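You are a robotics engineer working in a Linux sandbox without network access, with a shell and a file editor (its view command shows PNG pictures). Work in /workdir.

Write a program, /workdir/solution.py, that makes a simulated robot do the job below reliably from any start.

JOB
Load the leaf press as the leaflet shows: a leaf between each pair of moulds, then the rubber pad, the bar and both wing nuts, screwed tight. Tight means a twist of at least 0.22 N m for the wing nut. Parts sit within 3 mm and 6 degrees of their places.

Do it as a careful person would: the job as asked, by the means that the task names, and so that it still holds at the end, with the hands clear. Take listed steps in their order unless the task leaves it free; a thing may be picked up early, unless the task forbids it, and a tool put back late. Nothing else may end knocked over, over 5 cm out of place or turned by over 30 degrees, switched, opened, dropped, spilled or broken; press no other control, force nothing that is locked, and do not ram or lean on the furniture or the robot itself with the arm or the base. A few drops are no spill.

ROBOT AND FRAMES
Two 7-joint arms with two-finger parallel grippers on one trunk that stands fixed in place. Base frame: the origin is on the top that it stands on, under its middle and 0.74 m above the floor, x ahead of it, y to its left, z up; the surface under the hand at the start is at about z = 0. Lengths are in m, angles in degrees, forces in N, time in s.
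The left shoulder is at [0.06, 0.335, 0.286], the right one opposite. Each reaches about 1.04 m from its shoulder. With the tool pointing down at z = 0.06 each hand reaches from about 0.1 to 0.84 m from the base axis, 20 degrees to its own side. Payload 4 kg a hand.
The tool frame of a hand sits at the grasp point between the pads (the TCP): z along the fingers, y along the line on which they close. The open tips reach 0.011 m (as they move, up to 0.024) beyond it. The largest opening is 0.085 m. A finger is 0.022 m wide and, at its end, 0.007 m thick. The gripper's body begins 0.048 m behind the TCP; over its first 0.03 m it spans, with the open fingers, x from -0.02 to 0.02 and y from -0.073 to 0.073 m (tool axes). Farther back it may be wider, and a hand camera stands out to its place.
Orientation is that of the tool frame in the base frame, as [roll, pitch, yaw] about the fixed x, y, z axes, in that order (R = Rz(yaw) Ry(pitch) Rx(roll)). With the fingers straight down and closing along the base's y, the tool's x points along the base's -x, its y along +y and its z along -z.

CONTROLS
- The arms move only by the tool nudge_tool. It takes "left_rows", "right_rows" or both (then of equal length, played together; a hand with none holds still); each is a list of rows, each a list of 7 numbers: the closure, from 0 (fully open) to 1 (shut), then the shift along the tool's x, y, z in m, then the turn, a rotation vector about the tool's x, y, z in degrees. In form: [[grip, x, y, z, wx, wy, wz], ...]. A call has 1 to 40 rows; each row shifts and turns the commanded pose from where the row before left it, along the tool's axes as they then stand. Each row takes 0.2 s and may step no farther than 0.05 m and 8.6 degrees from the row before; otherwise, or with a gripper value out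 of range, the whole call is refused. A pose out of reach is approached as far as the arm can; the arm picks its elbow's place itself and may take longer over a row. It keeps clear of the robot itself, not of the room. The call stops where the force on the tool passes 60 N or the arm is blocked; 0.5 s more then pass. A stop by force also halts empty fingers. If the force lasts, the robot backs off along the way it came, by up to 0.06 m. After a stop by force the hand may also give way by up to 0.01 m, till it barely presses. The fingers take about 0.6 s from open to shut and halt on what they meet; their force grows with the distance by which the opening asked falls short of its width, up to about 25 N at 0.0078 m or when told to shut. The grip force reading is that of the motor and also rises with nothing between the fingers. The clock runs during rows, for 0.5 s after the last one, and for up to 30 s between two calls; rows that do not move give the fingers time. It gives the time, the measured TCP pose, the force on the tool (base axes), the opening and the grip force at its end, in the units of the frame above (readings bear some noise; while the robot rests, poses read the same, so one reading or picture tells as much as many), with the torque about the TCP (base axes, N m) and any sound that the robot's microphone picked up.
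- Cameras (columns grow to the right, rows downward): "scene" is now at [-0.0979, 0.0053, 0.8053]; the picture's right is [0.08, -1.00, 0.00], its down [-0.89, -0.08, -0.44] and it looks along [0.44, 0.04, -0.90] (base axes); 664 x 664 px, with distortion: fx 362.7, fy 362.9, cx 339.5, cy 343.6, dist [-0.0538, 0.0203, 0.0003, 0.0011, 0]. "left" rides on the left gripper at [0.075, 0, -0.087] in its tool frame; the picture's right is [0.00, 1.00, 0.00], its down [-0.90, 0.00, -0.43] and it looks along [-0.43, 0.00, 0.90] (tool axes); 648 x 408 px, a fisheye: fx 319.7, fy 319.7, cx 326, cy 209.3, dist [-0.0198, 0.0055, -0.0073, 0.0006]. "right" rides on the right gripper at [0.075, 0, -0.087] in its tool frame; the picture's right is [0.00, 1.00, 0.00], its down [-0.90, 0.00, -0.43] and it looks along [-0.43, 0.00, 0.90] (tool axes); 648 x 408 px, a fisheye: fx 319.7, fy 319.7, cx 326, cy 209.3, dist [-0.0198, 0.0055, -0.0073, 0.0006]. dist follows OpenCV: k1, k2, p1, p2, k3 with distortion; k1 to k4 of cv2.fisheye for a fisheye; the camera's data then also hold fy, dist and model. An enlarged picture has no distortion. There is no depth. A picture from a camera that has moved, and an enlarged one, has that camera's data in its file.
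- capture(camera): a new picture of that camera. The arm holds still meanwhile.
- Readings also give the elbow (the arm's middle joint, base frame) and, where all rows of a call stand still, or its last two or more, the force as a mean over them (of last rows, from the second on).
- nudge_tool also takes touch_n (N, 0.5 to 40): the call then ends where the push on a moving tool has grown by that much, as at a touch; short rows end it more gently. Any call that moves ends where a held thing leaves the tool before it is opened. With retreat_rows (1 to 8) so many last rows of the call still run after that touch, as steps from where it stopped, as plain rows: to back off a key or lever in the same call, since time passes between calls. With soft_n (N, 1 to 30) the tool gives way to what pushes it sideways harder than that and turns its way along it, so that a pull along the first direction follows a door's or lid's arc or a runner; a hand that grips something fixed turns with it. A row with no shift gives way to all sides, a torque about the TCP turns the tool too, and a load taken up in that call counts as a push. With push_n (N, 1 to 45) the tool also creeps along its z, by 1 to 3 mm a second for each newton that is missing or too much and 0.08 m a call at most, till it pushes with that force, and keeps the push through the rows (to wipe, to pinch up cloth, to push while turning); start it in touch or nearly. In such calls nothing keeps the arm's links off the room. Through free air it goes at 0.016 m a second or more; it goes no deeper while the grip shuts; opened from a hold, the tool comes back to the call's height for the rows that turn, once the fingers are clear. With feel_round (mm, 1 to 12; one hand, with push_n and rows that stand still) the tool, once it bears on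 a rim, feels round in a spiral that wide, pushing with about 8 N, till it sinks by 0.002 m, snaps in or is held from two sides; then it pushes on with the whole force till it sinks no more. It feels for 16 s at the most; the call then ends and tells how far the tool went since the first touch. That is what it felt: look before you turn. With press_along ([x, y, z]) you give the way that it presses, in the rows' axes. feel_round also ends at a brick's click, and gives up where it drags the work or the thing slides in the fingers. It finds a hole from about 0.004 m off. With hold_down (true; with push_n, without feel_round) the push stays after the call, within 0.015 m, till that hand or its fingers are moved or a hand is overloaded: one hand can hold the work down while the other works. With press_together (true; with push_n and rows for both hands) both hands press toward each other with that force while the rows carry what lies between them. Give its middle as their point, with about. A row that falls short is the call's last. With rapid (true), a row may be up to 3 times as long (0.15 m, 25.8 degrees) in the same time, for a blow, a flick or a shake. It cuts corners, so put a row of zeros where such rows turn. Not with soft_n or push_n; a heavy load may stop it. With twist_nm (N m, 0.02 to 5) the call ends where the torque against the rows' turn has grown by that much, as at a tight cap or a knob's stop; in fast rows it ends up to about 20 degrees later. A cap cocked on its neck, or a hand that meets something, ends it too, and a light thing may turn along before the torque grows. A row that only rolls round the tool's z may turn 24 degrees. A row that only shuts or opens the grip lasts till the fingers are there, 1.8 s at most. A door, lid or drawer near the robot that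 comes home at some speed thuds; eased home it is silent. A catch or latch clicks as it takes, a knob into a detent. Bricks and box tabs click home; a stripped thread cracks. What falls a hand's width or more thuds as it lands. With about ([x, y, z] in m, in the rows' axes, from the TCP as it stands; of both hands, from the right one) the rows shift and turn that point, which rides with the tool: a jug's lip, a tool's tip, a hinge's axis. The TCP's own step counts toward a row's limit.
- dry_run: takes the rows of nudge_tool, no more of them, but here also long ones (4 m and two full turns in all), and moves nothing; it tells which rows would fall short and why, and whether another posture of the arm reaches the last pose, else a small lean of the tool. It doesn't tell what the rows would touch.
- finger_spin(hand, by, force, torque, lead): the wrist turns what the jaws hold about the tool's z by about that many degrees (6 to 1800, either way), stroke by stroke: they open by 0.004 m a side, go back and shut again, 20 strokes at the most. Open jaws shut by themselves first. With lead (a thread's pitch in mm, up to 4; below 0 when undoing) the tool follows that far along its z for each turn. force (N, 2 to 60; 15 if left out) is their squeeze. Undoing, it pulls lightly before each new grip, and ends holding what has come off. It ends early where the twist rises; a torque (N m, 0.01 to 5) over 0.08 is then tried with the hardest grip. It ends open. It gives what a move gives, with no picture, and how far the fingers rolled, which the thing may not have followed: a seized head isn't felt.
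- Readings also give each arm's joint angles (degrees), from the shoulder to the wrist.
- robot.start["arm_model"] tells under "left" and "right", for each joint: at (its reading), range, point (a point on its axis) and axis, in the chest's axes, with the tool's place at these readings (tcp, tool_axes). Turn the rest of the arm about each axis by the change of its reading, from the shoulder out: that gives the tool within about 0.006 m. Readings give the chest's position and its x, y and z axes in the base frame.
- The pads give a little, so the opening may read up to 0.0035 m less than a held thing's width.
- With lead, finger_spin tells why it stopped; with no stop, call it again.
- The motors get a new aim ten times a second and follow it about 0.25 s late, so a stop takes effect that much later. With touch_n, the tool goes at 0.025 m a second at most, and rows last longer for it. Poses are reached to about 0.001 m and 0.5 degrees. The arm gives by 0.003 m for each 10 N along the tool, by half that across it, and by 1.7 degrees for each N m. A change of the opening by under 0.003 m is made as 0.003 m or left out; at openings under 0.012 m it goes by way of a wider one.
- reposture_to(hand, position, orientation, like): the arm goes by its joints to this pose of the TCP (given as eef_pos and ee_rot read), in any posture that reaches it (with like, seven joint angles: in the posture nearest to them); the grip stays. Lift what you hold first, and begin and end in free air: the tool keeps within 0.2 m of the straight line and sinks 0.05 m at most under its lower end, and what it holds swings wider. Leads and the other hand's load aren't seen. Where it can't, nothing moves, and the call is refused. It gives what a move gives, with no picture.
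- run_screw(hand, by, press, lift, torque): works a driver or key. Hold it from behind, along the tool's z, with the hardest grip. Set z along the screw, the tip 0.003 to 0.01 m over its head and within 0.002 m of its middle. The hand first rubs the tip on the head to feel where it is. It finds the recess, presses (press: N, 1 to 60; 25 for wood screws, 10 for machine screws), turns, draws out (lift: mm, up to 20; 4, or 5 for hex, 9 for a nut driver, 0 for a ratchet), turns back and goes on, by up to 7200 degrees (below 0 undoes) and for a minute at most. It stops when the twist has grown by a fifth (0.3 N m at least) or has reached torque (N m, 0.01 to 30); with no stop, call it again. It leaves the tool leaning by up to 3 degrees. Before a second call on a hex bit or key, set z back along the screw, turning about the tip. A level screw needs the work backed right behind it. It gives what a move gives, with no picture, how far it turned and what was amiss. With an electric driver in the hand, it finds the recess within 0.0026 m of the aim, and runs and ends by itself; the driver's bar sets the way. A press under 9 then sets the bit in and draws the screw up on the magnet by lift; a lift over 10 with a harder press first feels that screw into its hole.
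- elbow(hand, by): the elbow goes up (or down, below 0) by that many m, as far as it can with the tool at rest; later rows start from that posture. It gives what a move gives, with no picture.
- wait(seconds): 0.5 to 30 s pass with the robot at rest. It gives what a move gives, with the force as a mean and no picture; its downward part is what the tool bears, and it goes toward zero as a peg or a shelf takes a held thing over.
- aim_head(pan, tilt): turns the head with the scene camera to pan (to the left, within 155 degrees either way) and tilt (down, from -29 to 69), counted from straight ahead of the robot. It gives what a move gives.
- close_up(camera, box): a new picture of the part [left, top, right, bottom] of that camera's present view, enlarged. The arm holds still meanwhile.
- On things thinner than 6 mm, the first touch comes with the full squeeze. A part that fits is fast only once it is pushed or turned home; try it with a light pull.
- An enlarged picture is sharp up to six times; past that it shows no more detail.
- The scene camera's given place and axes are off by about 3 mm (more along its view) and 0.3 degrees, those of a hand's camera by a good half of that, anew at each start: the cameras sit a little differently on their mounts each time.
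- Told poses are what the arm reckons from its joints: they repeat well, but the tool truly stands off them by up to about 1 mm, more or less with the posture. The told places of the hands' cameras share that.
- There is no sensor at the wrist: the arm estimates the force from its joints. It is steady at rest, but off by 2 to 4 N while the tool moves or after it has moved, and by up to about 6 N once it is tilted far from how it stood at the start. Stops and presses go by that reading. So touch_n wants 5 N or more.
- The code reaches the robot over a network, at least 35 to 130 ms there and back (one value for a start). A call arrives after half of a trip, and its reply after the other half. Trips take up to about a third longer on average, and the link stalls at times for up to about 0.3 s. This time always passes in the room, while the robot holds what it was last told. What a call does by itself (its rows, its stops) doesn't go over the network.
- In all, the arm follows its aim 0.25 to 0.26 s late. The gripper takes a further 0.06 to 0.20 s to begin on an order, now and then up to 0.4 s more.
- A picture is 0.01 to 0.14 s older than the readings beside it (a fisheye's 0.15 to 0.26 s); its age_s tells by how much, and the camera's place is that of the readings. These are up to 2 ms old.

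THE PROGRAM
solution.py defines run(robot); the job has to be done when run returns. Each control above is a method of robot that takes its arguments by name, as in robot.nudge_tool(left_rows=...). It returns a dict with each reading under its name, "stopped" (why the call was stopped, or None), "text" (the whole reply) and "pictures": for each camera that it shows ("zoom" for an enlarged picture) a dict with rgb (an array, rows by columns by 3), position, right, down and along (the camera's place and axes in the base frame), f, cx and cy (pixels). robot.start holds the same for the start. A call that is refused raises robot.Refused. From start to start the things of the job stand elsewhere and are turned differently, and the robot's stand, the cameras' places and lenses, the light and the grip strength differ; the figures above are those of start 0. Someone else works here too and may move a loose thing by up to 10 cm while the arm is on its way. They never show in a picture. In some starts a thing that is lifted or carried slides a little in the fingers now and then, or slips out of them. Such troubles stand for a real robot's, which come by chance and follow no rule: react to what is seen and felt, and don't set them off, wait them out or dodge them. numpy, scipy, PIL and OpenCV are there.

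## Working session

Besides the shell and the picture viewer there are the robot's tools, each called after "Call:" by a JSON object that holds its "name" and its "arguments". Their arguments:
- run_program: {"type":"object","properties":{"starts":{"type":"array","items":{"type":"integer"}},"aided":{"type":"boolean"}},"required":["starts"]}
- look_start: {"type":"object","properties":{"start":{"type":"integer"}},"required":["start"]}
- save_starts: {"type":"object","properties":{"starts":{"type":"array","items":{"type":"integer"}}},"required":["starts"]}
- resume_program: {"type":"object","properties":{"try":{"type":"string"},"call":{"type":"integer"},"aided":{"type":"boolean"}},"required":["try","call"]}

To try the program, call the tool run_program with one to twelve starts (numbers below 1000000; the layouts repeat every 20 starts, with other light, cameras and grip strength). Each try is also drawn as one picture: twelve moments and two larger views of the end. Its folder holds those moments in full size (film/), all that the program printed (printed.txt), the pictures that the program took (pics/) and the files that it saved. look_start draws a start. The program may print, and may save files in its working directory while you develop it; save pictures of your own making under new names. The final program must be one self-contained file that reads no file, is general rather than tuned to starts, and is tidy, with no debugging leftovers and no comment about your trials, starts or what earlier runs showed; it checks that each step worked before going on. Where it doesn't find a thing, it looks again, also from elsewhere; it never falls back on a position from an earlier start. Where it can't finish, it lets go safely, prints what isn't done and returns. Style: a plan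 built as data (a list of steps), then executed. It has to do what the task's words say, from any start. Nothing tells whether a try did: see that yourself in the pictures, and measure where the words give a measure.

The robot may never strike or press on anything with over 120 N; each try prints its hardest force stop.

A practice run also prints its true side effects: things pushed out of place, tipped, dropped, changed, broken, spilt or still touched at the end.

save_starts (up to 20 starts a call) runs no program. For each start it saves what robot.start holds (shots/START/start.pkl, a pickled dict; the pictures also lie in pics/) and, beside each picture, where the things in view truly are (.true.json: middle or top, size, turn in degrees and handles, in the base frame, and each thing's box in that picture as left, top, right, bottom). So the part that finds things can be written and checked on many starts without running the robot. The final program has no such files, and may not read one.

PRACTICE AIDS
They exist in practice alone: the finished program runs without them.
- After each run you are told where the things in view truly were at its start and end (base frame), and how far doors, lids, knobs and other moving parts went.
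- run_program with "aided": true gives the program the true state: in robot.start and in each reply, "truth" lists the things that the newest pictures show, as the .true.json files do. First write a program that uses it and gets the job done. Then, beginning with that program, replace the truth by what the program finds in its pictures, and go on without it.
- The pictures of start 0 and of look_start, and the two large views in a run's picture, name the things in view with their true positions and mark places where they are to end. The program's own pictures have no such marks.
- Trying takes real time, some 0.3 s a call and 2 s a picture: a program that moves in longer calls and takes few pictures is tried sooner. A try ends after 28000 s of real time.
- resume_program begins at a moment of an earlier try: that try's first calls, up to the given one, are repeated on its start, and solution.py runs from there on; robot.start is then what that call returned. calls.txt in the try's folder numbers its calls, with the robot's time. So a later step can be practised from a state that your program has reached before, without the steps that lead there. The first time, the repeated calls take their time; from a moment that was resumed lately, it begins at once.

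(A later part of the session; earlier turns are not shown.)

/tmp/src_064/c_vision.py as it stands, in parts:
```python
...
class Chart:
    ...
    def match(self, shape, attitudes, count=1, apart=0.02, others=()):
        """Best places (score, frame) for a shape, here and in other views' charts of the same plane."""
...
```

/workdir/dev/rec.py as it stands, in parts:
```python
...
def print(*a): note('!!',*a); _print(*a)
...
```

Call:
{"name": "run_program", "arguments": {"starts": [101,102,103,104,105,106,107,108,109,110,111,112]}}

```text
start 101: the program ran to its end; ended at 1210 s after 791 calls; force stops 0; side effects: none; picture: runs/064_start101/film.png
truly, at the start (base frame, m): lower mould middle [0.274, 0.178, 0.011], turned -80.0 degrees; leaf blank middle [0.468, 0.285, 0.019], turned -85.0 degrees; upper mould middle [0.179, -0.3, 0.006], turned -100.0 degrees; lower mould middle [0.252, 0.315, 0.011], turned 19.0 degrees; leaf blank middle [0.472, 0.23, 0.019], turned -85.0 degrees; upper mould middle [0.216, -0.423, 0.006], turned 79.0 degrees; lower mould middle [0.38, 0.164, 0.011], turned -93.0 degrees; leaf blank middle [0.477, 0.174, 0.019], turned -85.0 degrees; upper mould middle [0.321, -0.309, 0.006], turned -85.0 degrees; lower mould middle [0.374, 0.244, 0.011], turned -93.0 degrees; leaf blank middle [0.481, 0.118, 0.019], turned -85.0 degrees; upper mould middle [0.39, -0.417, 0.006], turned -104.0 degrees; rubber pad middle [0.212, -0.052, 0.005], turned -85.0 degrees; press bar middle [0.452, -0.11, 0.008], turned -97.0 degrees; wing nut middle [0.421, -0.341, 0.012], turned -37.0 degrees; wing nut middle [0.551, -0.357, 0.012], turned 36.0 degrees
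truly, at the end (base frame, m): lower mould middle [0.338, -0.042, 0.027], turned -90.0 degrees; leaf blank middle [0.339, -0.109, 0.029], turned -89.0 degrees; upper mould middle [0.339, -0.109, 0.036], turned -91.0 degrees; lower mould middle [0.339, -0.109, 0.027], turned 89.0 degrees; leaf blank middle [0.338, -0.175, 0.029], turned -91.0 degrees; upper mould middle [0.338, -0.042, 0.036], turned 91.0 degrees; lower mould middle [0.338, -0.175, 0.027], turned -90.0 degrees; leaf blank middle [0.338, -0.043, 0.029], turned -91.0 degrees; upper mould middle [0.339, -0.174, 0.036], turned -90.0 degrees; lower mould middle [0.338, 0.024, 0.027], turned -90.0 degrees; leaf blank middle [0.338, 0.025, 0.029], turned -90.0 degrees; upper mould middle [0.338, 0.024, 0.036], turned -90.0 degrees; rubber pad middle [0.338, -0.075, 0.046], turned -90.0 degrees; press bar middle [0.338, -0.076, 0.059], turned -90.0 degrees; wing nut middle [0.338, -0.224, 0.078], turned 0.0 degrees; wing nut middle [0.338, 0.072, 0.078], turned -5.0 degrees
The press is loaded and both wing nuts are tight.

start 102: the program ran to its end; ended at 1262 s after 814 calls; force stops 0; side effects: none; picture: runs/064_start102/film.png
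truly, at the start (base frame, m): lower mould middle [0.218, 0.324, 0.011], turned -87.0 degrees; leaf blank middle [0.433, 0.418, 0.019], turned -90.0 degrees; upper mould middle [0.118, -0.159, 0.006], turned -27.0 degrees; lower mould middle [0.186, 0.432, 0.011], turned -92.0 degrees; leaf blank middle [0.433, 0.362, 0.019], turned -90.0 degrees; upper mould middle [0.225, -0.191, 0.006], turned -51.0 degrees; lower mould middle [0.33, 0.332, 0.011], turned -104.0 degrees; leaf blank middle [0.433, 0.306, 0.019], turned -90.0 degrees; upper mould middle [0.331, -0.186, 0.006], turned -86.0 degrees; lower mould middle [0.34, 0.427, 0.011], turned -71.0 degrees; leaf blank middle [0.433, 0.25, 0.019], turned -90.0 degrees; upper mould middle [0.263, -0.29, 0.006], turned -71.0 degrees; rubber pad middle [0.16, 0.121, 0.005], turned -77.0 degrees; press bar middle [0.397, 0.036, 0.008], turned -96.0 degrees; wing nut middle [0.47, -0.218, 0.012], turned 12.0 degrees; wing nut middle [0.345, -0.299, 0.01], turned 94.0 degrees
truly, at the end (base frame, m): lower mould middle [0.289, 0.107, 0.027], turned -90.0 degrees; upper mould middle [0.289, 0.041, 0.036], turned -90.0 degrees; lower mould middle [0.289, 0.041, 0.027], turned -90.0 degrees; upper mould middle [0.289, -0.025, 0.036], turned -90.0 degrees; lower mould middle [0.289, -0.025, 0.027], turned -90.0 degrees; upper mould middle [0.289, 0.173, 0.036], turned -90.0 degrees; lower mould middle [0.288, 0.173, 0.027], turned -90.0 degrees; upper mould middle [0.289, 0.107, 0.036], turned -89.0 degrees; rubber pad middle [0.288, 0.075, 0.046], turned -90.0 degrees; press bar middle [0.287, 0.075, 0.059], turned -90.0 degrees; wing nut middle [0.288, 0.222, 0.078], turned -46.0 degrees; wing nut middle [0.288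, -0.074, 0.078], turned -150.0 degrees; leaf rest middle [0.433, 0.334, 0.009], turned -90.0 degrees; leaflet middle [0.584, 0.066, 0.133], turned -90.0 degrees; green stock box middle [0.598, 0.524, 0.029], turned -88.0 degrees; brown stock box middle [0.612, -0.7, 0.029], turned -91.0 degrees
The press is loaded and both wing nuts are tight.

start 103: the program ran to its end; ended at 1303 s after 806 calls; force stops 0; side effects: none; picture: runs/064_start103/film.png
truly, at the start (base frame, m): lower mould middle [0.259, 0.136, 0.011], turned -91.0 degrees; leaf blank middle [0.462, 0.229, 0.019], turned -85.0 degrees; upper mould middle [0.224, -0.321, 0.006], turned -81.0 degrees; lower mould middle [0.144, 0.195, 0.011], turned -117.0 degrees; leaf blank middle [0.467, 0.173, 0.019], turned -85.0 degrees; upper mould middle [0.225, -0.405, 0.006], turned 1.0 degrees; lower mould middle [0.361, 0.158, 0.011], turned -98.0 degrees; leaf blank middle [0.471, 0.117, 0.019], turned -85.0 degrees; upper mould middle [0.325, -0.323, 0.006], turned -92.0 degrees; lower mould middle [0.272, 0.293, 0.011], turned -98.0 degrees; leaf blank middle [0.476, 0.061, 0.019], turned -85.0 degrees; upper mould middle [0.328, -0.449, 0.006], turned -110.0 degrees; rubber pad middle [0.186, -0.074, 0.005], turned -103.0 degrees; press bar middle [0.474, -0.15, 0.008], turned -91.0 degrees; wing nut middle [0.42, -0.374, 0.012], turned -46.0 degrees; wing nut middle [0.42, -0.476, 0.01], turned 2.0 degrees
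truly, at the end (base frame, m): lower mould middle [0.338, -0.175, 0.027], turned -90.0 degrees; leaf blank middle [0.338, -0.109, 0.029], turned -90.0 degrees; upper mould middle [0.339, -0.108, 0.036], turned -90.0 degrees; lower mould middle [0.339, -0.109, 0.027], turned -90.0 degrees; leaf blank middle [0.339, -0.043, 0.029], turned -91.0 degrees; upper mould middle [0.337, -0.175, 0.036], turned 89.0 degrees; lower mould middle [0.338, 0.024, 0.027], turned -90.0 degrees; leaf blank middle [0.338, -0.175, 0.029], turned -90.0 degrees; upper mould middle [0.338, -0.042, 0.036], turned -90.0 degrees; lower mould middle [0.338, -0.043, 0.027], turned -90.0 degrees; leaf blank middle [0.338, 0.022, 0.029], turned -90.0 degrees; upper mould middle [0.338, 0.024, 0.036], turned -90.0 degrees; rubber pad middle [0.337, -0.077, 0.046], turned -90.0 degrees; press bar middle [0.338, -0.075, 0.059], turned -90.0 degrees; wing nut middle [0.338, 0.072, 0.078], turned -93.0 degrees; wing nut middle [0.338, -0.224, 0.078], turned 29.0 degrees
The press is loaded and both wing nuts are tight.

start 104: the program ran to its end; ended at 1489 s after 919 calls; force stops 0; side effects: none; picture: runs/064_start104/film.png
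truly, at the start (base frame, m): lower mould middle [0.182, 0.134, 0.011], turned -93.0 degrees; leaf blank middle [0.473, 0.269, 0.019], turned -87.0 degrees; upper mould middle [0.164, -0.287, 0.006], turned -105.0 degrees; lower mould middle [0.239, 0.218, 0.011], turned -72.0 degrees; leaf blank middle [0.476, 0.213, 0.019], turned -87.0 degrees; upper mould middle [0.269, -0.435, 0.006], turned 115.0 degrees; lower mould middle [0.382, 0.171, 0.011], turned -83.0 degrees; leaf blank middle [0.478, 0.157, 0.019], turned -87.0 degrees; upper mould middle [0.344, -0.323, 0.006], turned -88.0 degrees; lower mould middle [0.336, 0.306, 0.011], turned -115.0 degrees; leaf blank middle [0.481, 0.101, 0.019], turned -87.0 degrees; upper mould middle [0.381, -0.417, 0.006], turned -77.0 degrees; rubber pad middle [0.181, -0.079, 0.005], turned -110.0 degrees; press bar middle [0.476, -0.135, 0.008], turned -98.0 degrees; wing nut middle [0.485, -0.342, 0.012], turned -10.0 degrees; wing nut middle [0.567, -0.365, 0.012], turned -2.0 degrees
truly, at the end (base frame, m): lower mould middle [0.339, -0.044, 0.027], turned -90.0 degrees; upper mould middle [0.339, -0.109, 0.036], turned -90.0 degrees; lower mould middle [0.339, -0.11, 0.027], turned 90.0 degrees; upper mould middle [0.339, -0.044, 0.036], turned -90.0 degrees; lower mould middle [0.338, 0.023, 0.027], turned -90.0 degrees; upper mould middle [0.338, -0.176, 0.036], turned -90.0 degrees; lower mould middle [0.338, -0.176, 0.027], turned 90.0 degrees; upper mould middle [0.339, 0.024, 0.036], turned -90.0 degrees; rubber pad middle [0.337, -0.076, 0.046], turned -90.0 degrees; press bar middle [0.338, -0.076, 0.059], turned -90.0 degrees; wing nut middle [0.338, 0.072, 0.078], turned -64.0 degrees; wing nut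 middle [0.338, -0.224, 0.078], turned 30.0 degrees; green stock box middle [0.648, 0.374, 0.029], turned -88.0 degrees; leaf rest middle [0.477, 0.185, 0.009], turned -87.0 degrees
seat lower mould 4: the left hand was stopped on its way
lay leaf 2: the left hand was stopped on its way
put on upper mould 4: the upper mould is no longer where it was
put on the rubber pad: the right hand was stopped on its way
The press is loaded and both wing nuts are tight.

start 105: the program ran to its end; ended at 1369 s after 829 calls; force stops 0; side effects: none; picture: runs/064_start105/film.png
truly, at the start (base frame, m): lower mould middle [0.171, 0.259, 0.011], turned 120.0 degrees; leaf blank middle [0.452, 0.408, 0.019], turned -87.0 degrees; upper mould middle [0.18, -0.222, 0.006], turned -60.0 degrees; lower mould middle [0.247, 0.358, 0.011], turned -68.0 degrees; leaf blank middle [0.454, 0.352, 0.019], turned -87.0 degrees; upper mould middle [0.185, -0.316, 0.006], turned -114.0 degrees; lower mould middle [0.357, 0.253, 0.011], turned -117.0 degrees; leaf blank middle [0.457, 0.296, 0.019], turned -87.0 degrees; upper mould middle [0.315, -0.206, 0.006], turned -93.0 degrees; lower mould middle [0.358, 0.37, 0.011], turned -87.0 degrees; leaf blank middle [0.459, 0.24, 0.019], turned -87.0 degrees; upper mould middle [0.382, -0.308, 0.006], turned -75.0 degrees; rubber pad middle [0.187, 0.001, 0.005], turned -92.0 degrees; press bar middle [0.454, -0.012, 0.008], turned -102.0 degrees; wing nut middle [0.397, -0.223, 0.012], turned -36.0 degrees; wing nut middle [0.531, -0.362, 0.01], turned 104.0 degrees
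truly, at the end (base frame, m): lower mould middle [0.339, -0.008, 0.027], turned -90.0 degrees; upper mould middle [0.339, 0.057, 0.036], turned -90.0 degrees; lower mould middle [0.339, 0.057, 0.027], turned -90.0 degrees; upper mould middle [0.339, -0.008, 0.036], turned -90.0 degrees; lower mould middle [0.338, 0.123, 0.027], turned -90.0 degrees; upper mould middle [0.338, -0.075, 0.036], turned -89.0 degrees; lower mould middle [0.338, -0.075, 0.027], turned -90.0 degrees; upper mould middle [0.338, 0.124, 0.036], turned -90.0 degrees; rubber pad middle [0.338, 0.024, 0.046], turned -90.0 degrees; press bar middle [0.337, 0.023, 0.059], turned -90.0 degrees; wing nut middle [0.338, 0.172, 0.078], turned -100.0 degrees; wing nut middle [0.338, -0.124, 0.078], turned -180.0 degrees; leaf rest middle [0.455, 0.324, 0.009], turned -87.0 degrees; green stock box middle [0.648, 0.474, 0.029], turned -88.0 degrees; leaflet middle [0.635, -0.073, 0.133], turned -91.0 degrees
The press is loaded and both wing nuts are tight.

start 106: the program ran to its end; ended at 1226 s after 780 calls; force stops 0; side effects: none; picture: runs/064_start106/film.png
truly, at the start (base frame, m): lower mould middle [0.265, 0.158, 0.011], turned -85.0 degrees; leaf blank middle [0.492, 0.296, 0.019], turned -88.0 degrees; upper mould middle [0.181, -0.313, 0.006], turned -90.0 degrees; lower mould middle [0.153, 0.208, 0.011], turned -116.0 degrees; leaf blank middle [0.495, 0.24, 0.019], turned -88.0 degrees; upper mould middle [0.175, -0.42, 0.006], turned -8.0 degrees; lower mould middle [0.367, 0.168, 0.011], turned -42.0 degrees; leaf blank middle [0.497, 0.184, 0.019], turned -88.0 degrees; upper mould middle [0.373, -0.333, 0.006], turned -89.0 degrees; lower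 mould middle [0.333, 0.264, 0.011], turned -105.0 degrees; leaf blank middle [0.5, 0.128, 0.019], turned -88.0 degrees; upper mould middle [0.391, -0.44, 0.006], turned -73.0 degrees; rubber pad middle [0.236, -0.048, 0.005], turned -85.0 degrees; press bar middle [0.451, -0.124, 0.008], turned -103.0 degrees; wing nut middle [0.59, -0.331, 0.012], turned -17.0 degrees; wing nut middle [0.507, -0.437, 0.012], turned -4.0 degrees
truly, at the end (base frame, m): lower mould middle [0.338, -0.175, 0.027], turned -90.0 degrees; upper mould middle [0.339, -0.043, 0.036], turned -90.0 degrees; lower mould middle [0.339, -0.11, 0.027], turned -90.0 degrees; upper mould middle [0.339, -0.11, 0.036], turned 90.0 degrees; lower mould middle [0.338, 0.022, 0.027], turned -90.0 degrees; upper mould middle [0.338, 0.023, 0.036], turned -90.0 degrees; lower mould middle [0.339, -0.043, 0.027], turned -90.0 degrees; upper mould middle [0.338, -0.176, 0.036], turned -90.0 degrees; rubber pad middle [0.338, -0.077, 0.046], turned -90.0 degrees; press bar middle [0.338, -0.076, 0.059], turned -90.0 degrees; wing nut middle [0.338, -0.224, 0.078], turned -60.0 degrees; wing nut middle [0.338, 0.072, 0.078], turned -45.0 degrees; green stock box middle [0.648, 0.374, 0.029], turned -88.0 degrees; leaf rest middle [0.496, 0.212, 0.009], turned -88.0 degrees
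put on the right wing nut: the wing nut is no longer where it was
The press is loaded and both wing nuts are tight.

start 107: the program ran to its end; ended at 1305 s after 815 calls; force stops 0; side effects: none; picture: runs/064_start107/film.png
truly, at the start (base frame, m): lower mould middle [0.28, 0.199, 0.011], turned -86.0 degrees; leaf blank middle [0.492, 0.302, 0.019], turned -95.0 degrees; upper mould middle [0.163, -0.278, 0.006], turned -100.0 degrees; lower mould middle [0.17, 0.188, 0.011], turned -87.0 degrees; leaf blank middle [0.488, 0.247, 0.019], turned -95.0 degrees; upper mould middle [0.252, -0.37, 0.006], turned -56.0 degrees; lower mould middle [0.378, 0.216, 0.011], turned -88.0 degrees; leaf blank middle [0.483, 0.191, 0.019], turned -95.0 degrees; upper mould middle [0.292, -0.282, 0.006], turned -85.0 degrees; lower mould middle [0.375, 0.369, 0.011], turned -165.0 degrees; leaf blank middle [0.478, 0.135, 0.019], turned -95.0 degrees; upper mould middle [0.392, -0.403, 0.006], turned -101.0 degrees; rubber pad middle [0.226, -0.048, 0.005], turned -91.0 degrees; press bar middle [0.49, -0.075, 0.008], turned -92.0 degrees; wing nut middle [0.503, -0.304, 0.01], turned -45.0 degrees; wing nut middle [0.386, -0.275, 0.012], turned -12.0 degrees
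truly, at the end (base frame, m): lower mould middle [0.338, 0.007, 0.027], turned -90.0 degrees; leaf blank middle [0.338, -0.058, 0.029], turned -91.0 degrees; upper mould middle [0.339, -0.058, 0.036], turned -90.0 degrees; lower mould middle [0.338, -0.058, 0.027], turned 90.0 degrees; leaf blank middle [0.339, 0.007, 0.029], turned -90.0 degrees; upper mould middle [0.339, -0.126, 0.036], turned 90.0 degrees; lower mould middle [0.339, -0.126, 0.027], turned -90.0 degrees; leaf blank middle [0.339, -0.125, 0.029], turned -91.0 degrees; upper mould middle [0.339, 0.007, 0.036], turned -90.0 degrees; lower mould middle [0.338, 0.073, 0.027], turned 90.0 degrees; leaf blank middle [0.339, 0.074, 0.029], turned -89.0 degrees; upper mould middle [0.338, 0.073, 0.036], turned -90.0 degrees; rubber pad middle [0.339, -0.027, 0.046], turned -90.0 degrees; press bar middle [0.337, -0.026, 0.059], turned -90.0 degrees; wing nut middle [0.338, -0.174, 0.078], turned 0.0 degrees; wing nut middle [0.338, 0.122, 0.078], turned -68.0 degrees
seat lower mould 3: the lower mould is not held as it should be
The press is loaded and both wing nuts are tight.

start 108: the program ran to its end; ended at 1090 s after 531 calls; force stops 0; side effects: none; picture: runs/064_start108/film.png
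truly, at the start (base frame, m): lower mould middle [0.226, 0.278, 0.011], turned -81.0 degrees; leaf blank middle [0.432, 0.36, 0.019], turned -89.0 degrees; upper mould middle [0.176, -0.196, 0.006], turned -108.0 degrees; lower mould middle [0.163, 0.395, 0.011], turned -116.0 degrees; leaf blank middle [0.433, 0.304, 0.019], turned -89.0 degrees; upper mould middle [0.208, -0.345, 0.006], turned -101.0 degrees; lower mould middle [0.342, 0.287, 0.011], turned -93.0 degrees; leaf blank middle [0.434, 0.248, 0.019], turned -89.0 degrees; upper mould middle [0.321, -0.218, 0.006], turned 145.0 degrees; lower mould middle [0.284, 0.377, 0.011], turned -58.0 degrees; leaf blank middle [0.435, 0.192, 0.019], turned -89.0 degrees; upper mould middle [0.34, -0.323, 0.006], turned -102.0 degrees; rubber pad middle [0.185, 0.041, 0.005], turned -91.0 degrees; press bar middle [0.41, -0.017, 0.008], turned -92.0 degrees; wing nut middle [0.501, -0.258, 0.012], turned -47.0 degrees; wing nut middle [0.464, -0.348, 0.012], turned 31.0 degrees
truly, at the end (base frame, m): lower mould middle [0.288, 0.057, 0.027], turned -90.0 degrees; leaf blank middle [0.288, -0.008, 0.029], turned -89.0 degrees; upper mould middle [0.289, 0.056, 0.036], turned 90.0 degrees; lower mould middle [0.288, -0.009, 0.027], turned -90.0 degrees; upper mould middle [0.208, -0.345, 0.006], turned -101.0 degrees; lower mould middle [0.287, 0.123, 0.027], turned -90.0 degrees; upper mould middle [0.288, 0.123, 0.036], turned -91.0 degrees; lower mould middle [0.289, -0.075, 0.027], turned -90.0 degrees; upper mould middle [0.289, -0.075, 0.036], turned -90.0 degrees; rubber pad middle [0.185, 0.041, 0.005], turned -91.0 degrees; press bar middle [0.41, -0.017, 0.008], turned -92.0 degrees; wing nut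 middle [0.501, -0.258, 0.012], turned -47.0 degrees; wing nut middle [0.464, -0.348, 0.012], turned 31.0 degrees; leaf rest middle [0.433, 0.276, 0.009], turned -89.0 degrees; green stock box middle [0.598, 0.474, 0.029], turned -88.0 degrees; leaflet middle [0.589, 0.022, 0.133], turned -90.0 degrees
seat lower mould 1: the lower mould is not held as it should be
put on upper mould 3: the upper mould does not sit in its place
put on upper mould 3: the leaf is not on its mould
put on upper mould 3: the leaf is not on its mould
put on upper mould 3: the leaf is not on its mould
put on upper mould 3: the leaf is not on its mould
put on upper mould 3: the leaf is not on its mould
put on upper mould 3: the leaf is not on its mould
put on upper mould 3: the leaf is not on its mould
put on upper mould 3: the leaf is not on its mould
Not done: put on upper mould 3; put on upper mould 4; put on the rubber pad; put on the bar; put on the left wing nut; run down the left wing nut; put on the right wing nut; run down the right wing nut; tighten the left wing nut; tighten the right wing nut; make sure that the left wing nut is still tight

start 109: the program ran to its end; ended at 1190 s after 756 calls; force stops 0; side effects: none; picture: runs/064_start109/film.png
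truly, at the start (base frame, m): lower mould middle [0.254, 0.264, 0.011], turned -82.0 degrees; leaf blank middle [0.483, 0.368, 0.019], turned -90.0 degrees; upper mould middle [0.151, -0.163, 0.006], turned -93.0 degrees; lower mould middle [0.265, 0.393, 0.011], turned -89.0 degrees; leaf blank middle [0.483, 0.312, 0.019], turned -90.0 degrees; upper mould middle [0.274, -0.272, 0.006], turned -152.0 degrees; lower mould middle [0.374, 0.266, 0.011], turned -105.0 degrees; leaf blank middle [0.483, 0.256, 0.019], turned -90.0 degrees; upper mould middle [0.39, -0.226, 0.006], turned -82.0 degrees; lower mould middle [0.383, 0.346, 0.011], turned -88.0 degrees; leaf blank middle [0.483, 0.2, 0.019], turned -90.0 degrees; upper mould middle [0.383, -0.3, 0.006], turned -105.0 degrees; rubber pad middle [0.189, 0.054, 0.005], turned -68.0 degrees; press bar middle [0.449, -0.017, 0.008], turned -91.0 degrees; wing nut middle [0.583, -0.212, 0.012], turned 9.0 degrees; wing nut middle [0.56, -0.329, 0.012], turned -20.0 degrees
truly, at the end (base frame, m): lower mould middle [0.339, -0.01, 0.027], turned -90.0 degrees; upper mould middle [0.338, -0.01, 0.036], turned -90.0 degrees; lower mould middle [0.339, 0.057, 0.027], turned -90.0 degrees; upper mould middle [0.339, 0.058, 0.036], turned -90.0 degrees; lower mould middle [0.339, -0.075, 0.027], turned -90.0 degrees; upper mould middle [0.339, -0.075, 0.036], turned -90.0 degrees; lower mould middle [0.338, 0.124, 0.027], turned -90.0 degrees; upper mould middle [0.339, 0.124, 0.036], turned -90.0 degrees; rubber pad middle [0.337, 0.025, 0.046], turned -90.0 degrees; press bar middle [0.338, 0.023, 0.059], turned -90.0 degrees; wing nut middle [0.338, 0.172, 0.078], turned -58.0 degrees; wing nut middle [0.338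, -0.124, 0.078], turned 29.0 degrees; leaf rest middle [0.483, 0.284, 0.009], turned -90.0 degrees; green stock box middle [0.648, 0.474, 0.029], turned -88.0 degrees; leaflet middle [0.626, 0.065, 0.133], turned -90.0 degrees
The press is loaded and both wing nuts are tight.

start 110: the program ran to its end; ended at 1293 s after 835 calls; force stops 0; side effects: none; picture: runs/064_start110/film.png
truly, at the start (base frame, m): lower mould middle [0.256, 0.266, 0.011], turned -41.0 degrees; leaf blank middle [0.478, 0.403, 0.019], turned -97.0 degrees; upper mould middle [0.276, -0.211, 0.006], turned -118.0 degrees; lower mould middle [0.17, 0.364, 0.011], turned -89.0 degrees; leaf blank middle [0.471, 0.347, 0.019], turned -97.0 degrees; upper mould middle [0.263, -0.345, 0.006], turned -115.0 degrees; lower mould middle [0.359, 0.258, 0.011], turned -87.0 degrees; leaf blank middle [0.464, 0.292, 0.019], turned -97.0 degrees; upper mould middle [0.38, -0.226, 0.006], turned -86.0 degrees; lower mould middle [0.346, 0.369, 0.011], turned -77.0 degrees; leaf blank middle [0.456, 0.236, 0.019], turned -97.0 degrees; upper mould middle [0.347, -0.357, 0.006], turned 1.0 degrees; rubber pad middle [0.186, 0.024, 0.005], turned -71.0 degrees; press bar middle [0.46, -0.02, 0.008], turned -81.0 degrees; wing nut middle [0.46, -0.247, 0.01], turned -57.0 degrees; wing nut middle [0.541, -0.303, 0.012], turned 3.0 degrees
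truly, at the end (base frame, m): lower mould middle [0.338, 0.057, 0.027], turned -90.0 degrees; leaf blank middle [0.339, -0.009, 0.029], turned -89.0 degrees; upper mould middle [0.338, 0.057, 0.036], turned -90.0 degrees; lower mould middle [0.339, -0.009, 0.027], turned -90.0 degrees; leaf blank middle [0.338, 0.058, 0.029], turned -91.0 degrees; upper mould middle [0.339, -0.009, 0.036], turned -90.0 degrees; lower mould middle [0.337, 0.123, 0.027], turned -90.0 degrees; leaf blank middle [0.338, -0.073, 0.029], turned -90.0 degrees; upper mould middle [0.338, 0.123, 0.036], turned -90.0 degrees; lower mould middle [0.337, -0.075, 0.027], turned -90.0 degrees; leaf blank middle [0.338, 0.122, 0.029], turned -90.0 degrees; upper mould middle [0.337, -0.074, 0.036], turned 90.0 degrees; rubber pad middle [0.337, 0.023, 0.046], turned -90.0 degrees; press bar middle [0.338, 0.025, 0.059], turned -90.0 degrees; wing nut middle [0.338, -0.124, 0.078], turned -120.0 degrees; wing nut middle [0.338, 0.172, 0.078], turned -63.0 degrees
The press is loaded and both wing nuts are tight.

start 111: the program ran to its end; ended at 1362 s after 859 calls; force stops 0; side effects: none; picture: runs/064_start111/film.png
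truly, at the start (base frame, m): lower mould middle [0.229, 0.263, 0.011], turned -77.0 degrees; leaf blank middle [0.478, 0.363, 0.019], turned -91.0 degrees; upper mould middle [0.204, -0.155, 0.006], turned -91.0 degrees; lower mould middle [0.185, 0.363, 0.011], turned -94.0 degrees; leaf blank middle [0.477, 0.307, 0.019], turned -91.0 degrees; upper mould middle [0.212, -0.25, 0.006], turned -68.0 degrees; lower mould middle [0.359, 0.273, 0.011], turned -115.0 degrees; leaf blank middle [0.475, 0.251, 0.019], turned -91.0 degrees; upper mould middle [0.343, -0.219, 0.006], turned -67.0 degrees; lower mould middle [0.341, 0.379, 0.011], turned -75.0 degrees; leaf blank middle [0.474, 0.195, 0.019], turned -91.0 degrees; upper mould middle [0.393, -0.298, 0.006], turned -91.0 degrees; rubber pad middle [0.203, 0.051, 0.005], turned 97.0 degrees; press bar middle [0.473, -0.037, 0.008], turned -88.0 degrees; wing nut middle [0.581, -0.23, 0.012], turned -21.0 degrees; wing nut middle [0.419, -0.355, 0.01], turned -180.0 degrees
truly, at the end (base frame, m): lower mould middle [0.338, 0.057, 0.027], turned -90.0 degrees; upper mould middle [0.338, 0.058, 0.036], turned -90.0 degrees; lower mould middle [0.339, -0.009, 0.027], turned -90.0 degrees; upper mould middle [0.339, -0.009, 0.036], turned -90.0 degrees; lower mould middle [0.338, 0.123, 0.027], turned -90.0 degrees; upper mould middle [0.338, -0.075, 0.036], turned -89.0 degrees; lower mould middle [0.338, -0.075, 0.027], turned -89.0 degrees; upper mould middle [0.337, 0.124, 0.036], turned -90.0 degrees; rubber pad middle [0.337, 0.023, 0.046], turned 90.0 degrees; press bar middle [0.338, 0.024, 0.059], turned -90.0 degrees; wing nut middle [0.338, 0.172, 0.078], turned -115.0 degrees; wing nut middle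 [0.338, -0.124, 0.078], turned -150.0 degrees; leaf rest middle [0.476, 0.279, 0.009], turned -91.0 degrees; green stock box middle [0.648, 0.474, 0.029], turned -88.0 degrees; leaflet middle [0.627, 0.027, 0.133], turned -89.0 degrees
put on the right wing nut: the wing nut has been moved
The press is loaded and both wing nuts are tight.

start 112: the program ran to its end; ended at 1299 s after 814 calls; force stops 0; side effects: none; picture: runs/064_start112/film.png
truly, at the start (base frame, m): lower mould middle [0.197, 0.263, 0.011], turned -74.0 degrees; leaf blank middle [0.473, 0.387, 0.019], turned -91.0 degrees; upper mould middle [0.224, -0.204, 0.006], turned -76.0 degrees; lower mould middle [0.204, 0.354, 0.011], turned -128.0 degrees; leaf blank middle [0.472, 0.331, 0.019], turned -91.0 degrees; upper mould middle [0.266, -0.29, 0.006], turned -120.0 degrees; lower mould middle [0.378, 0.268, 0.011], turned -100.0 degrees; leaf blank middle [0.47, 0.275, 0.019], turned -91.0 degrees; upper mould middle [0.386, -0.24, 0.006], turned -85.0 degrees; lower mould middle [0.323, 0.348, 0.011], turned 101.0 degrees; leaf blank middle [0.469, 0.219, 0.019], turned -91.0 degrees; upper mould middle [0.398, -0.326, 0.006], turned -91.0 degrees; rubber pad middle [0.198, 0.032, 0.005], turned -104.0 degrees; press bar middle [0.49, -0.023, 0.008], turned -95.0 degrees; wing nut middle [0.538, -0.252, 0.01], turned -83.0 degrees; wing nut middle [0.503, -0.327, 0.012], turned 30.0 degrees
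truly, at the end (base frame, m): lower mould middle [0.339, 0.057, 0.027], turned -90.0 degrees; upper mould middle [0.339, -0.008, 0.036], turned -90.0 degrees; lower mould middle [0.339, -0.009, 0.027], turned 90.0 degrees; upper mould middle [0.339, 0.057, 0.036], turned -90.0 degrees; lower mould middle [0.338, 0.123, 0.027], turned -89.0 degrees; upper mould middle [0.338, 0.124, 0.036], turned -89.0 degrees; lower mould middle [0.339, -0.074, 0.027], turned 90.0 degrees; upper mould middle [0.339, -0.074, 0.036], turned -90.0 degrees; rubber pad middle [0.338, 0.024, 0.046], turned -90.0 degrees; press bar middle [0.338, 0.024, 0.059], turned -90.0 degrees; wing nut middle [0.338, -0.124, 0.078], turned 0.0 degrees; wing nut middle [0.338, 0.172, 0.078], turned -15.0 degrees; leaf rest middle [0.471, 0.303, 0.009], turned -91.0 degrees; green stock box middle [0.648, 0.474, 0.029], turned -88.0 degrees; leaflet middle [0.645, 0.037, 0.133], turned -89.0 degrees
seat lower mould 3: the lower mould is no longer where it was
The press is loaded and both wing nuts are tight.
```

```bash
cd /workdir; cut -c1-190 runs/064_start108/log.txt | grep -n "" | sed -n '/put on upper mould 1/,$p' | grep -v "speck\|wing nut\|rack \|rubber pad \[\| bar \[" | head -70
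```

```text
94:244 put on upper mould 1
95:244   right grip 80 lean 12 cost 1.3 [322.0 -216.1 0.0 | 54.5 t0.0]
96:253   sighted [-1.3 -0.0 0.0 | 0.1 t0.0] 0.94
97:258   sighted [0.1 0.2 0.0 | -0.3 t0.0] 0.81
98:264   in hand [0.1 -0.9 0.7 | 0.3 t0.5] [-0.47 -0.01  0.3 ] 0.96 [-0.0 -0.4 0.3 | 0.3 t0.0] 0.92
99:264   mould [-1.2 0.2 0.0 | 0.1 t0.0] 0.75
100:267   lowered True [-0.1   0.34  1.15] [-2.0, 0.9, -2.8]
101:271   placed [-0.2 -0.3 1.0 | -0.4 t0.7] corner 1.4 0.96
102:271 put on upper mould 2
103:271   right grip 80 lean 12 cost 1.3 [340.3 -321.0 0.0 | 168.0 t0.0]
104:274   sighted [-0.8 2.3 0.0 | 0.1 t0.0] 0.97
105:281   sighted [0.1 0.3 0.0 | 0.1 t0.0] 0.85
106:287   in hand [-0.0 -0.7 0.7 | 0.0 t0.4] [-0.36 -0.    0.03] 0.94 [-0.1 -0.4 0.4 | 0.0 t0.0] 0.95
107:287   mould [0.4 -0.5 0.0 | 0.4 t0.0] 0.71
108:295   lowered True [0.16 0.   0.54] [-3.1, 0.2, -3.6]
109:299   placed [0.1 -1.1 0.8 | -0.2 t0.6] corner 1.0 1.00
110:299 put on upper mould 3
111:299   right grip 80 lean 24 cost 2.9 [175.4 -198.8 0.0 | 161.4 t0.0]
112:302   sighted [-0.2 -2.9 0.0 | 0.2 t0.0] 0.97
113:306   sighted [0.3 0.5 0.0 | 0.0 t0.0] 0.94
114:312   in hand [0.0 -0.8 0.5 | -0.2 t0.1] [-0.08 -0.   -0.17] 0.89 [0.0 -0.7 0.4 | -0.2 t0.0] 0.88
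115:312   mould [-0.6 3.0 0.0 | -0.5 t0.0] 0.68
116:316   lowered True [ 0.28 -0.16  7.82] [2.0, -2.3, -1.4]
117:317   in hand [0.1 -0.0 0.1 | 0.0 t0.0] [-0.04 -0.01  0.04] 0.88 [0.0 -0.7 0.2 | 0.3 t0.0] 0.77
118:318   felt None [ 1.74 -2.35  0.64] [-8.5, 0.7, 9.2]
119:322   placed [1.4 -3.0 1.0 | 0.8 t0.7] corner 1.5 0.91
120:331   placed [1.8 -4.5 1.7 | 0.9 t0.2] corner 1.8 0.95
121:331 !! put on upper mould 3: the upper mould does not sit in its place
124:346   upper mould [207.3 -349.5 0.0 | 168.9 t0.0] [439.5 187.3 0.0 | 1.7 t0.0]
129:352   hunted [289.3 55.9 31.1 | 0.2 t0.5] floor 30.8 0.95
130:352 put on upper mould 3
131:355   mould [1.1 -1.0 0.0 | 0.3 t0.0] 0.28
132:355   leaf [-3.5 0.0 0.0 | -2.3 t0.0] 0.11
133:355 !! put on upper mould 3: the leaf is not on its mould
136:370   upper mould [207.3 -349.5 0.0 | 169.0 t0.0] [439.4 187.5 0.0 | 2.1 t0.0]
141:376   hunted [289.5 55.8 31.4 | 0.2 t0.6] floor 31.0 0.95
142:376 put on upper mould 3
143:379   mould [1.1 -0.9 0.0 | 0.3 t0.0] 0.29
144:379   leaf [-3.4 -0.2 0.0 | -0.1 t0.0] 0.12
145:379 !! put on upper mould 3: the leaf is not on its mould
148:394   upper mould [207.3 -349.6 0.0 | 168.9 t0.0] [439.4 187.3 0.0 | 1.9 t0.0]
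153:400   hunted [289.5 55.8 31.2 | 0.2 t0.4] floor 30.9 0.96
154:400 put on upper mould 3
155:403   mould [1.2 -1.0 0.0 | 0.3 t0.0] 0.29
156:403   leaf [-3.3 0.0 0.0 | 0.4 t0.0] 0.13
157:403 !! put on upper mould 3: the leaf is not on its mould
160:418   upper mould [207.3 -349.5 0.0 | 168.9 t0.0] [439.5 187.4 0.0 | 1.8 t0.0]
165:424   hunted [289.2 55.8 30.9 | 0.3 t0.3] floor 30.7 0.96
166:424 put on upper mould 3
167:427   mould [1.2 -0.9 0.0 | 0.4 t0.0] 0.29
168:427   leaf [-3.4 0.2 0.0 | 0.3 t0.0] 0.11
169:427 !! put on upper mould 3: the leaf is not on its mould
172:442   upper mould [207.3 -349.5 0.0 | 168.9 t0.0] [439.5 187.4 0.0 | 1.9 t0.0]
177:448   hunted [289.6 56.0 31.3 | 0.2 t0.4] floor 31.0 0.92
178:448 put on upper mould 3
179:451   mould [1.2 -0.9 0.0 | 0.3 t0.0] 0.29
180:451   leaf [-3.8 0.4 0.0 | 0.8 t0.0] 0.10
181:451 !! put on upper mould 3: the leaf is not on its mould
184:466   upper mould [207.3 -349.5 0.0 | 168.9 t0.0] [439.5 187.3 0.0 | 1.6 t0.0]
189:472   hunted [289.6 56.0 30.9 | 0.2 t0.5] floor 30.5 0.97
190:472 put on upper mould 3
191:475   mould [1.1 -1.2 0.0 | 0.3 t0.0] 0.28
192:475   leaf [-3.1 -0.3 0.0 | -0.9 t0.0] 0.11
193:475 !! put on upper mould 3: the leaf is not on its mould
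196:490   upper mould [207.3 -349.5 0.0 | 168.9 t0.0] [439.5 187.3 0.0 | 2.0 t0.0]
201:496   hunted [289.6 55.8 31.2 | 0.2 t0.5] floor 30.8 0.96
202:496 put on upper mould 3
203:499   mould [1.2 -0.9 0.0 | 0.3 t0.0] 0.29
204:499   leaf [-3.1 -0.2 0.0 | -0.9 t0.0] 0.12
205:499 !! put on upper mould 3: the leaf is not on its mould
```

```bash
cd /workdir; cut -c1-190 runs/064_start104/log.txt | grep -v "speck\|wing nut\|rack \|rubber pad \[\| bar \[" | sed -n '/lay leaf 2/,/lay leaf 3/p' | head -40; cat dev/v.py
```

```text
171 lay leaf 2
171   left grip 27 lean 0 cost 2.7 [476.5 212.9 18.0 | 3.9 t0.0]
174   sighted [-1.7 0.7 0.0 | -1.0 t0.0] 0.95
178   sighted [-0.3 -0.2 0.0 | 0.3 t0.0] 0.95
182   stopped: stopped in row 19 (left hand): the held thing left the tool; the commanded pose is now the measured one
182 !! lay leaf 2: the left hand was stopped on its way
199   upper mould [380.1 -416.5 0.0 | 12.7 t0.0] [161.6 -286.9 0.0 | 164.9 t0.0] [267.4 -437.1 0.0 | 24.6 t0.0] [343.2 -322.3 0.0 | 2.2 t0.0]
199   leaf [472.8 269.8 18.0 | -1.8 t0.0] [480.4 159.9 18.0 | 173.5 t0.0]
199 lay leaf 2
202   mould [-0.4 -0.4 0.0 | -0.1 t0.0] 0.79
202   leaf [-4.4 8.9 0.0 | 3.3 t0.0] 0.79
202   mould [-0.4 -0.4 0.0 | -0.1 t0.0] 0.79
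202   leaf [-4.4 8.9 0.0 | 3.3 t0.0] 0.79
219   mould [-0.5 -0.3 0.0 | -0.1 t0.0] 0.81
219   leaf [-4.1 1.9 0.0 | 2.6 t0.0] 0.99
232   mould [-0.3 -0.4 0.0 | -0.1 t0.0] 0.78
232   leaf [-1.0 0.8 0.0 | 1.9 t0.0] 0.95
232 lay leaf 3
exec(open('/workdir/dev/dbg.py').read())
R=Rec(sys.argv[1]); P=R.pics(); print(P)
sel=[int(a) for a in sys.argv[4:]] or P
mont([draw(R.view(n),[]) for n in sel],int(sys.argv[2]),scale=float(sys.argv[3]))
```

```bash
cd /workdir; cat > /tmp/t8.py <<'E'
import re,glob,numpy as np
A=[];Pl=[];fp=[]
for f in sorted(glob.glob('runs/04[1236]_*/log.txt')+glob.glob('runs/064_*/log.txt')):
    step='';L=open(f).read().split('\n'); rack=None
    for i,l in enumerate(L):
        m=re.match(r'\s*\d+ (\S.*)',l)
        if m and not m.group(1).startswith('!!'): step=m.group(1)
        m=re.match(r'\s*(\d+)   mould \[(\S+) (\S+) \S+ \| (\S+) \S+\] (\S+)',l)
        if m and 'in hand' in L[i-1]: A.append((f.split('/')[1],int(m.group(1)),step[:8],*map(float,m.groups()[1:])))
        m=re.match(r'\s*(\d+)   placed \[(\S+) (\S+) (\S+) \| (\S+) \S+\] corner (\S+) (\S+)',l)
        if m: Pl.append((f.split('/')[1],int(m.group(1)),step[:12],*map(float,m.groups()[1:])))
        m=re.match(r'\s*(\d+)   (upper|lower) mould (\[.*)',l)
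        if m:
            r=[x for x in L[i:i+5] if '  rack [' in x]
            if r:
                rx,ry=map(float,r[0].split('[')[1].split()[:2])
                for p in re.findall(r'\[(\S+) (\S+) ',m.group(3)):
                    if abs(float(p[0])-rx)<35 and abs(float(p[1])-ry)<115: fp.append((f.split('/')[1],m.group(1),m.group(2),p))
for s in ('lay leaf','put on u'):
    B=[a for a in A if a[2]==s]; d=np.array([np.hypot(a[3],a[4]) for a in B]); print(s,len(B),np.percentile(d,[50,90,99]).round(2),np.percentile([a[6] for a in B],[1,10,50]))
    for a in B:
        if np.hypot(a[3],a[4])>1.8: print('  ',a)
for s in ('seat lower m','put on upper'):
    B=[a for a in Pl if a[2]==s]; d=np.array([np.hypot(a[3],a[4]) for a in B]); print(s,len(B),np.percentile(d,[50,90,99]).round(2),np.percentile([a[7] for a in B],[1,50,99]))
    for a in B:
        if np.hypot(a[3],a[4])>2.2 or a[7]>2.5: print('  ',a)
print(fp)
E
python3 /tmp/t8.py; grep -h "  rack" runs/04[1236]_*/log.txt runs/064_*/log.txt | awk '{print (NF<3)?"none":($3 ~ /^\[4[2-9]|^\[50/ && $4>100 && $4<360)?"ok":$0}' | sort | uniq -c
```

```text
lay leaf 207 [0.54 1.05 1.41] [0.9  0.92 0.95]
put on u 207 [0.89 1.85 2.31] [0.5506 0.706  0.86  ]
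   ('041_start63', 324, 'put on u', -1.8, -0.4, -0.3, 0.81)
   ('041_start68', 230, 'put on u', -0.2, 2.0, 0.6, 0.81)
   ('041_start68', 252, 'put on u', -0.1, 1.9, 0.5, 0.8)
   ('042_start74', 307, 'put on u', -0.2, -2.0, -0.0, 0.89)
   ('043_start78', 257, 'put on u', 0.5, -1.8, 1.5, 0.62)
   ('043_start78', 280, 'put on u', -0.7, -1.7, -0.2, 0.74)
   ('043_start78', 305, 'put on u', -0.4, -1.9, 0.1, 0.91)
   ('043_start82', 266, 'put on u', -0.8, 1.9, -0.1, 0.96)
   ('043_start82', 308, 'put on u', 1.6, -1.3, -0.2, 0.75)
   ('043_start82', 330, 'put on u', -1.6, 1.5, -0.2, 0.9)
   ('043_start83', 240, 'put on u', -0.0, -2.0, 0.0, 0.88)
   ('043_start83', 315, 'put on u', -1.4, -1.3, -0.4, 0.84)
   ('043_start88', 333, 'put on u', 1.6, 1.0, -0.2, 0.73)
   ('046_start95', 314, 'put on u', 1.9, -0.4, 0.2, 0.71)
   ('046_start98', 235, 'put on u', -0.3, -2.3, 0.3, 0.93)
   ('046_start98', 260, 'put on u', -1.5, -2.4, -0.0, 0.76)
   ('046_start98', 280, 'put on u', -0.8, -1.9, -0.1, 0.91)
   ('064_start101', 296, 'put on u', -1.9, -0.4, 0.6, 0.75)
   ('064_start102', 281, 'put on u', 1.1, -1.7, 0.3, 0.83)
   ('064_start102', 307, 'put on u', -1.5, 1.1, -0.2, 0.92)
   ('064_start103', 265, 'put on u', -1.4, -1.3, 0.1, 0.8)
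   ('064_start104', 367, 'put on u', 0.1, 1.8, 0.0, 0.85)
   ('064_start104', 410, 'put on u', 0.3, 1.9, -0.3, 0.78)
   ('064_start108', 312, 'put on u', -0.6, 3.0, -0.5, 0.68)
seat lower m 211 [0.45 0.82 1.25] [-0.6   0.2   1.59]
   ('064_start101', 117, 'seat lower m', -0.1, 2.3, 1.3, -1.4, 1.5, 0.96)
put on upper 208 [0.71 1.37 2.43] [-0.2    0.8    2.193]
   ('042_start80', 284, 'put on upper', 0.5, -2.4, 1.8, -0.0, 2.2, 0.85)
   ('064_start108', 322, 'put on upper', 1.4, -3.0, 1.0, 0.8, 1.5, 0.91)
   ('064_start108', 331, 'put on upper', 1.8, -4.5, 1.7, 0.9, 1.8, 0.95)
[('046_start89', '308', 'upper', ('485.6', '193.7')), ('046_start89', '340', 'upper', ('487.3', '350.8')), ('064_start108', '346', 'upper', ('439.5', '187.3')), ('064_start108', '370', 'upper', ('439.4', '187.5')), ('064_start108', '394', 'upper', ('439.4', '187.3')), ('064_start108', '418', 'upper', ('439.5', '187.4')), ('064_start108', '442', 'upper', ('439.5', '187.4')), ('064_start108', '466', 'upper', ('439.5', '187.3')), ('064_start108', '490', 'upper', ('439.5', '187.3')), ('064_start108', '514', 'upper', ('442.5', '187.4'))]
    143 ok
```

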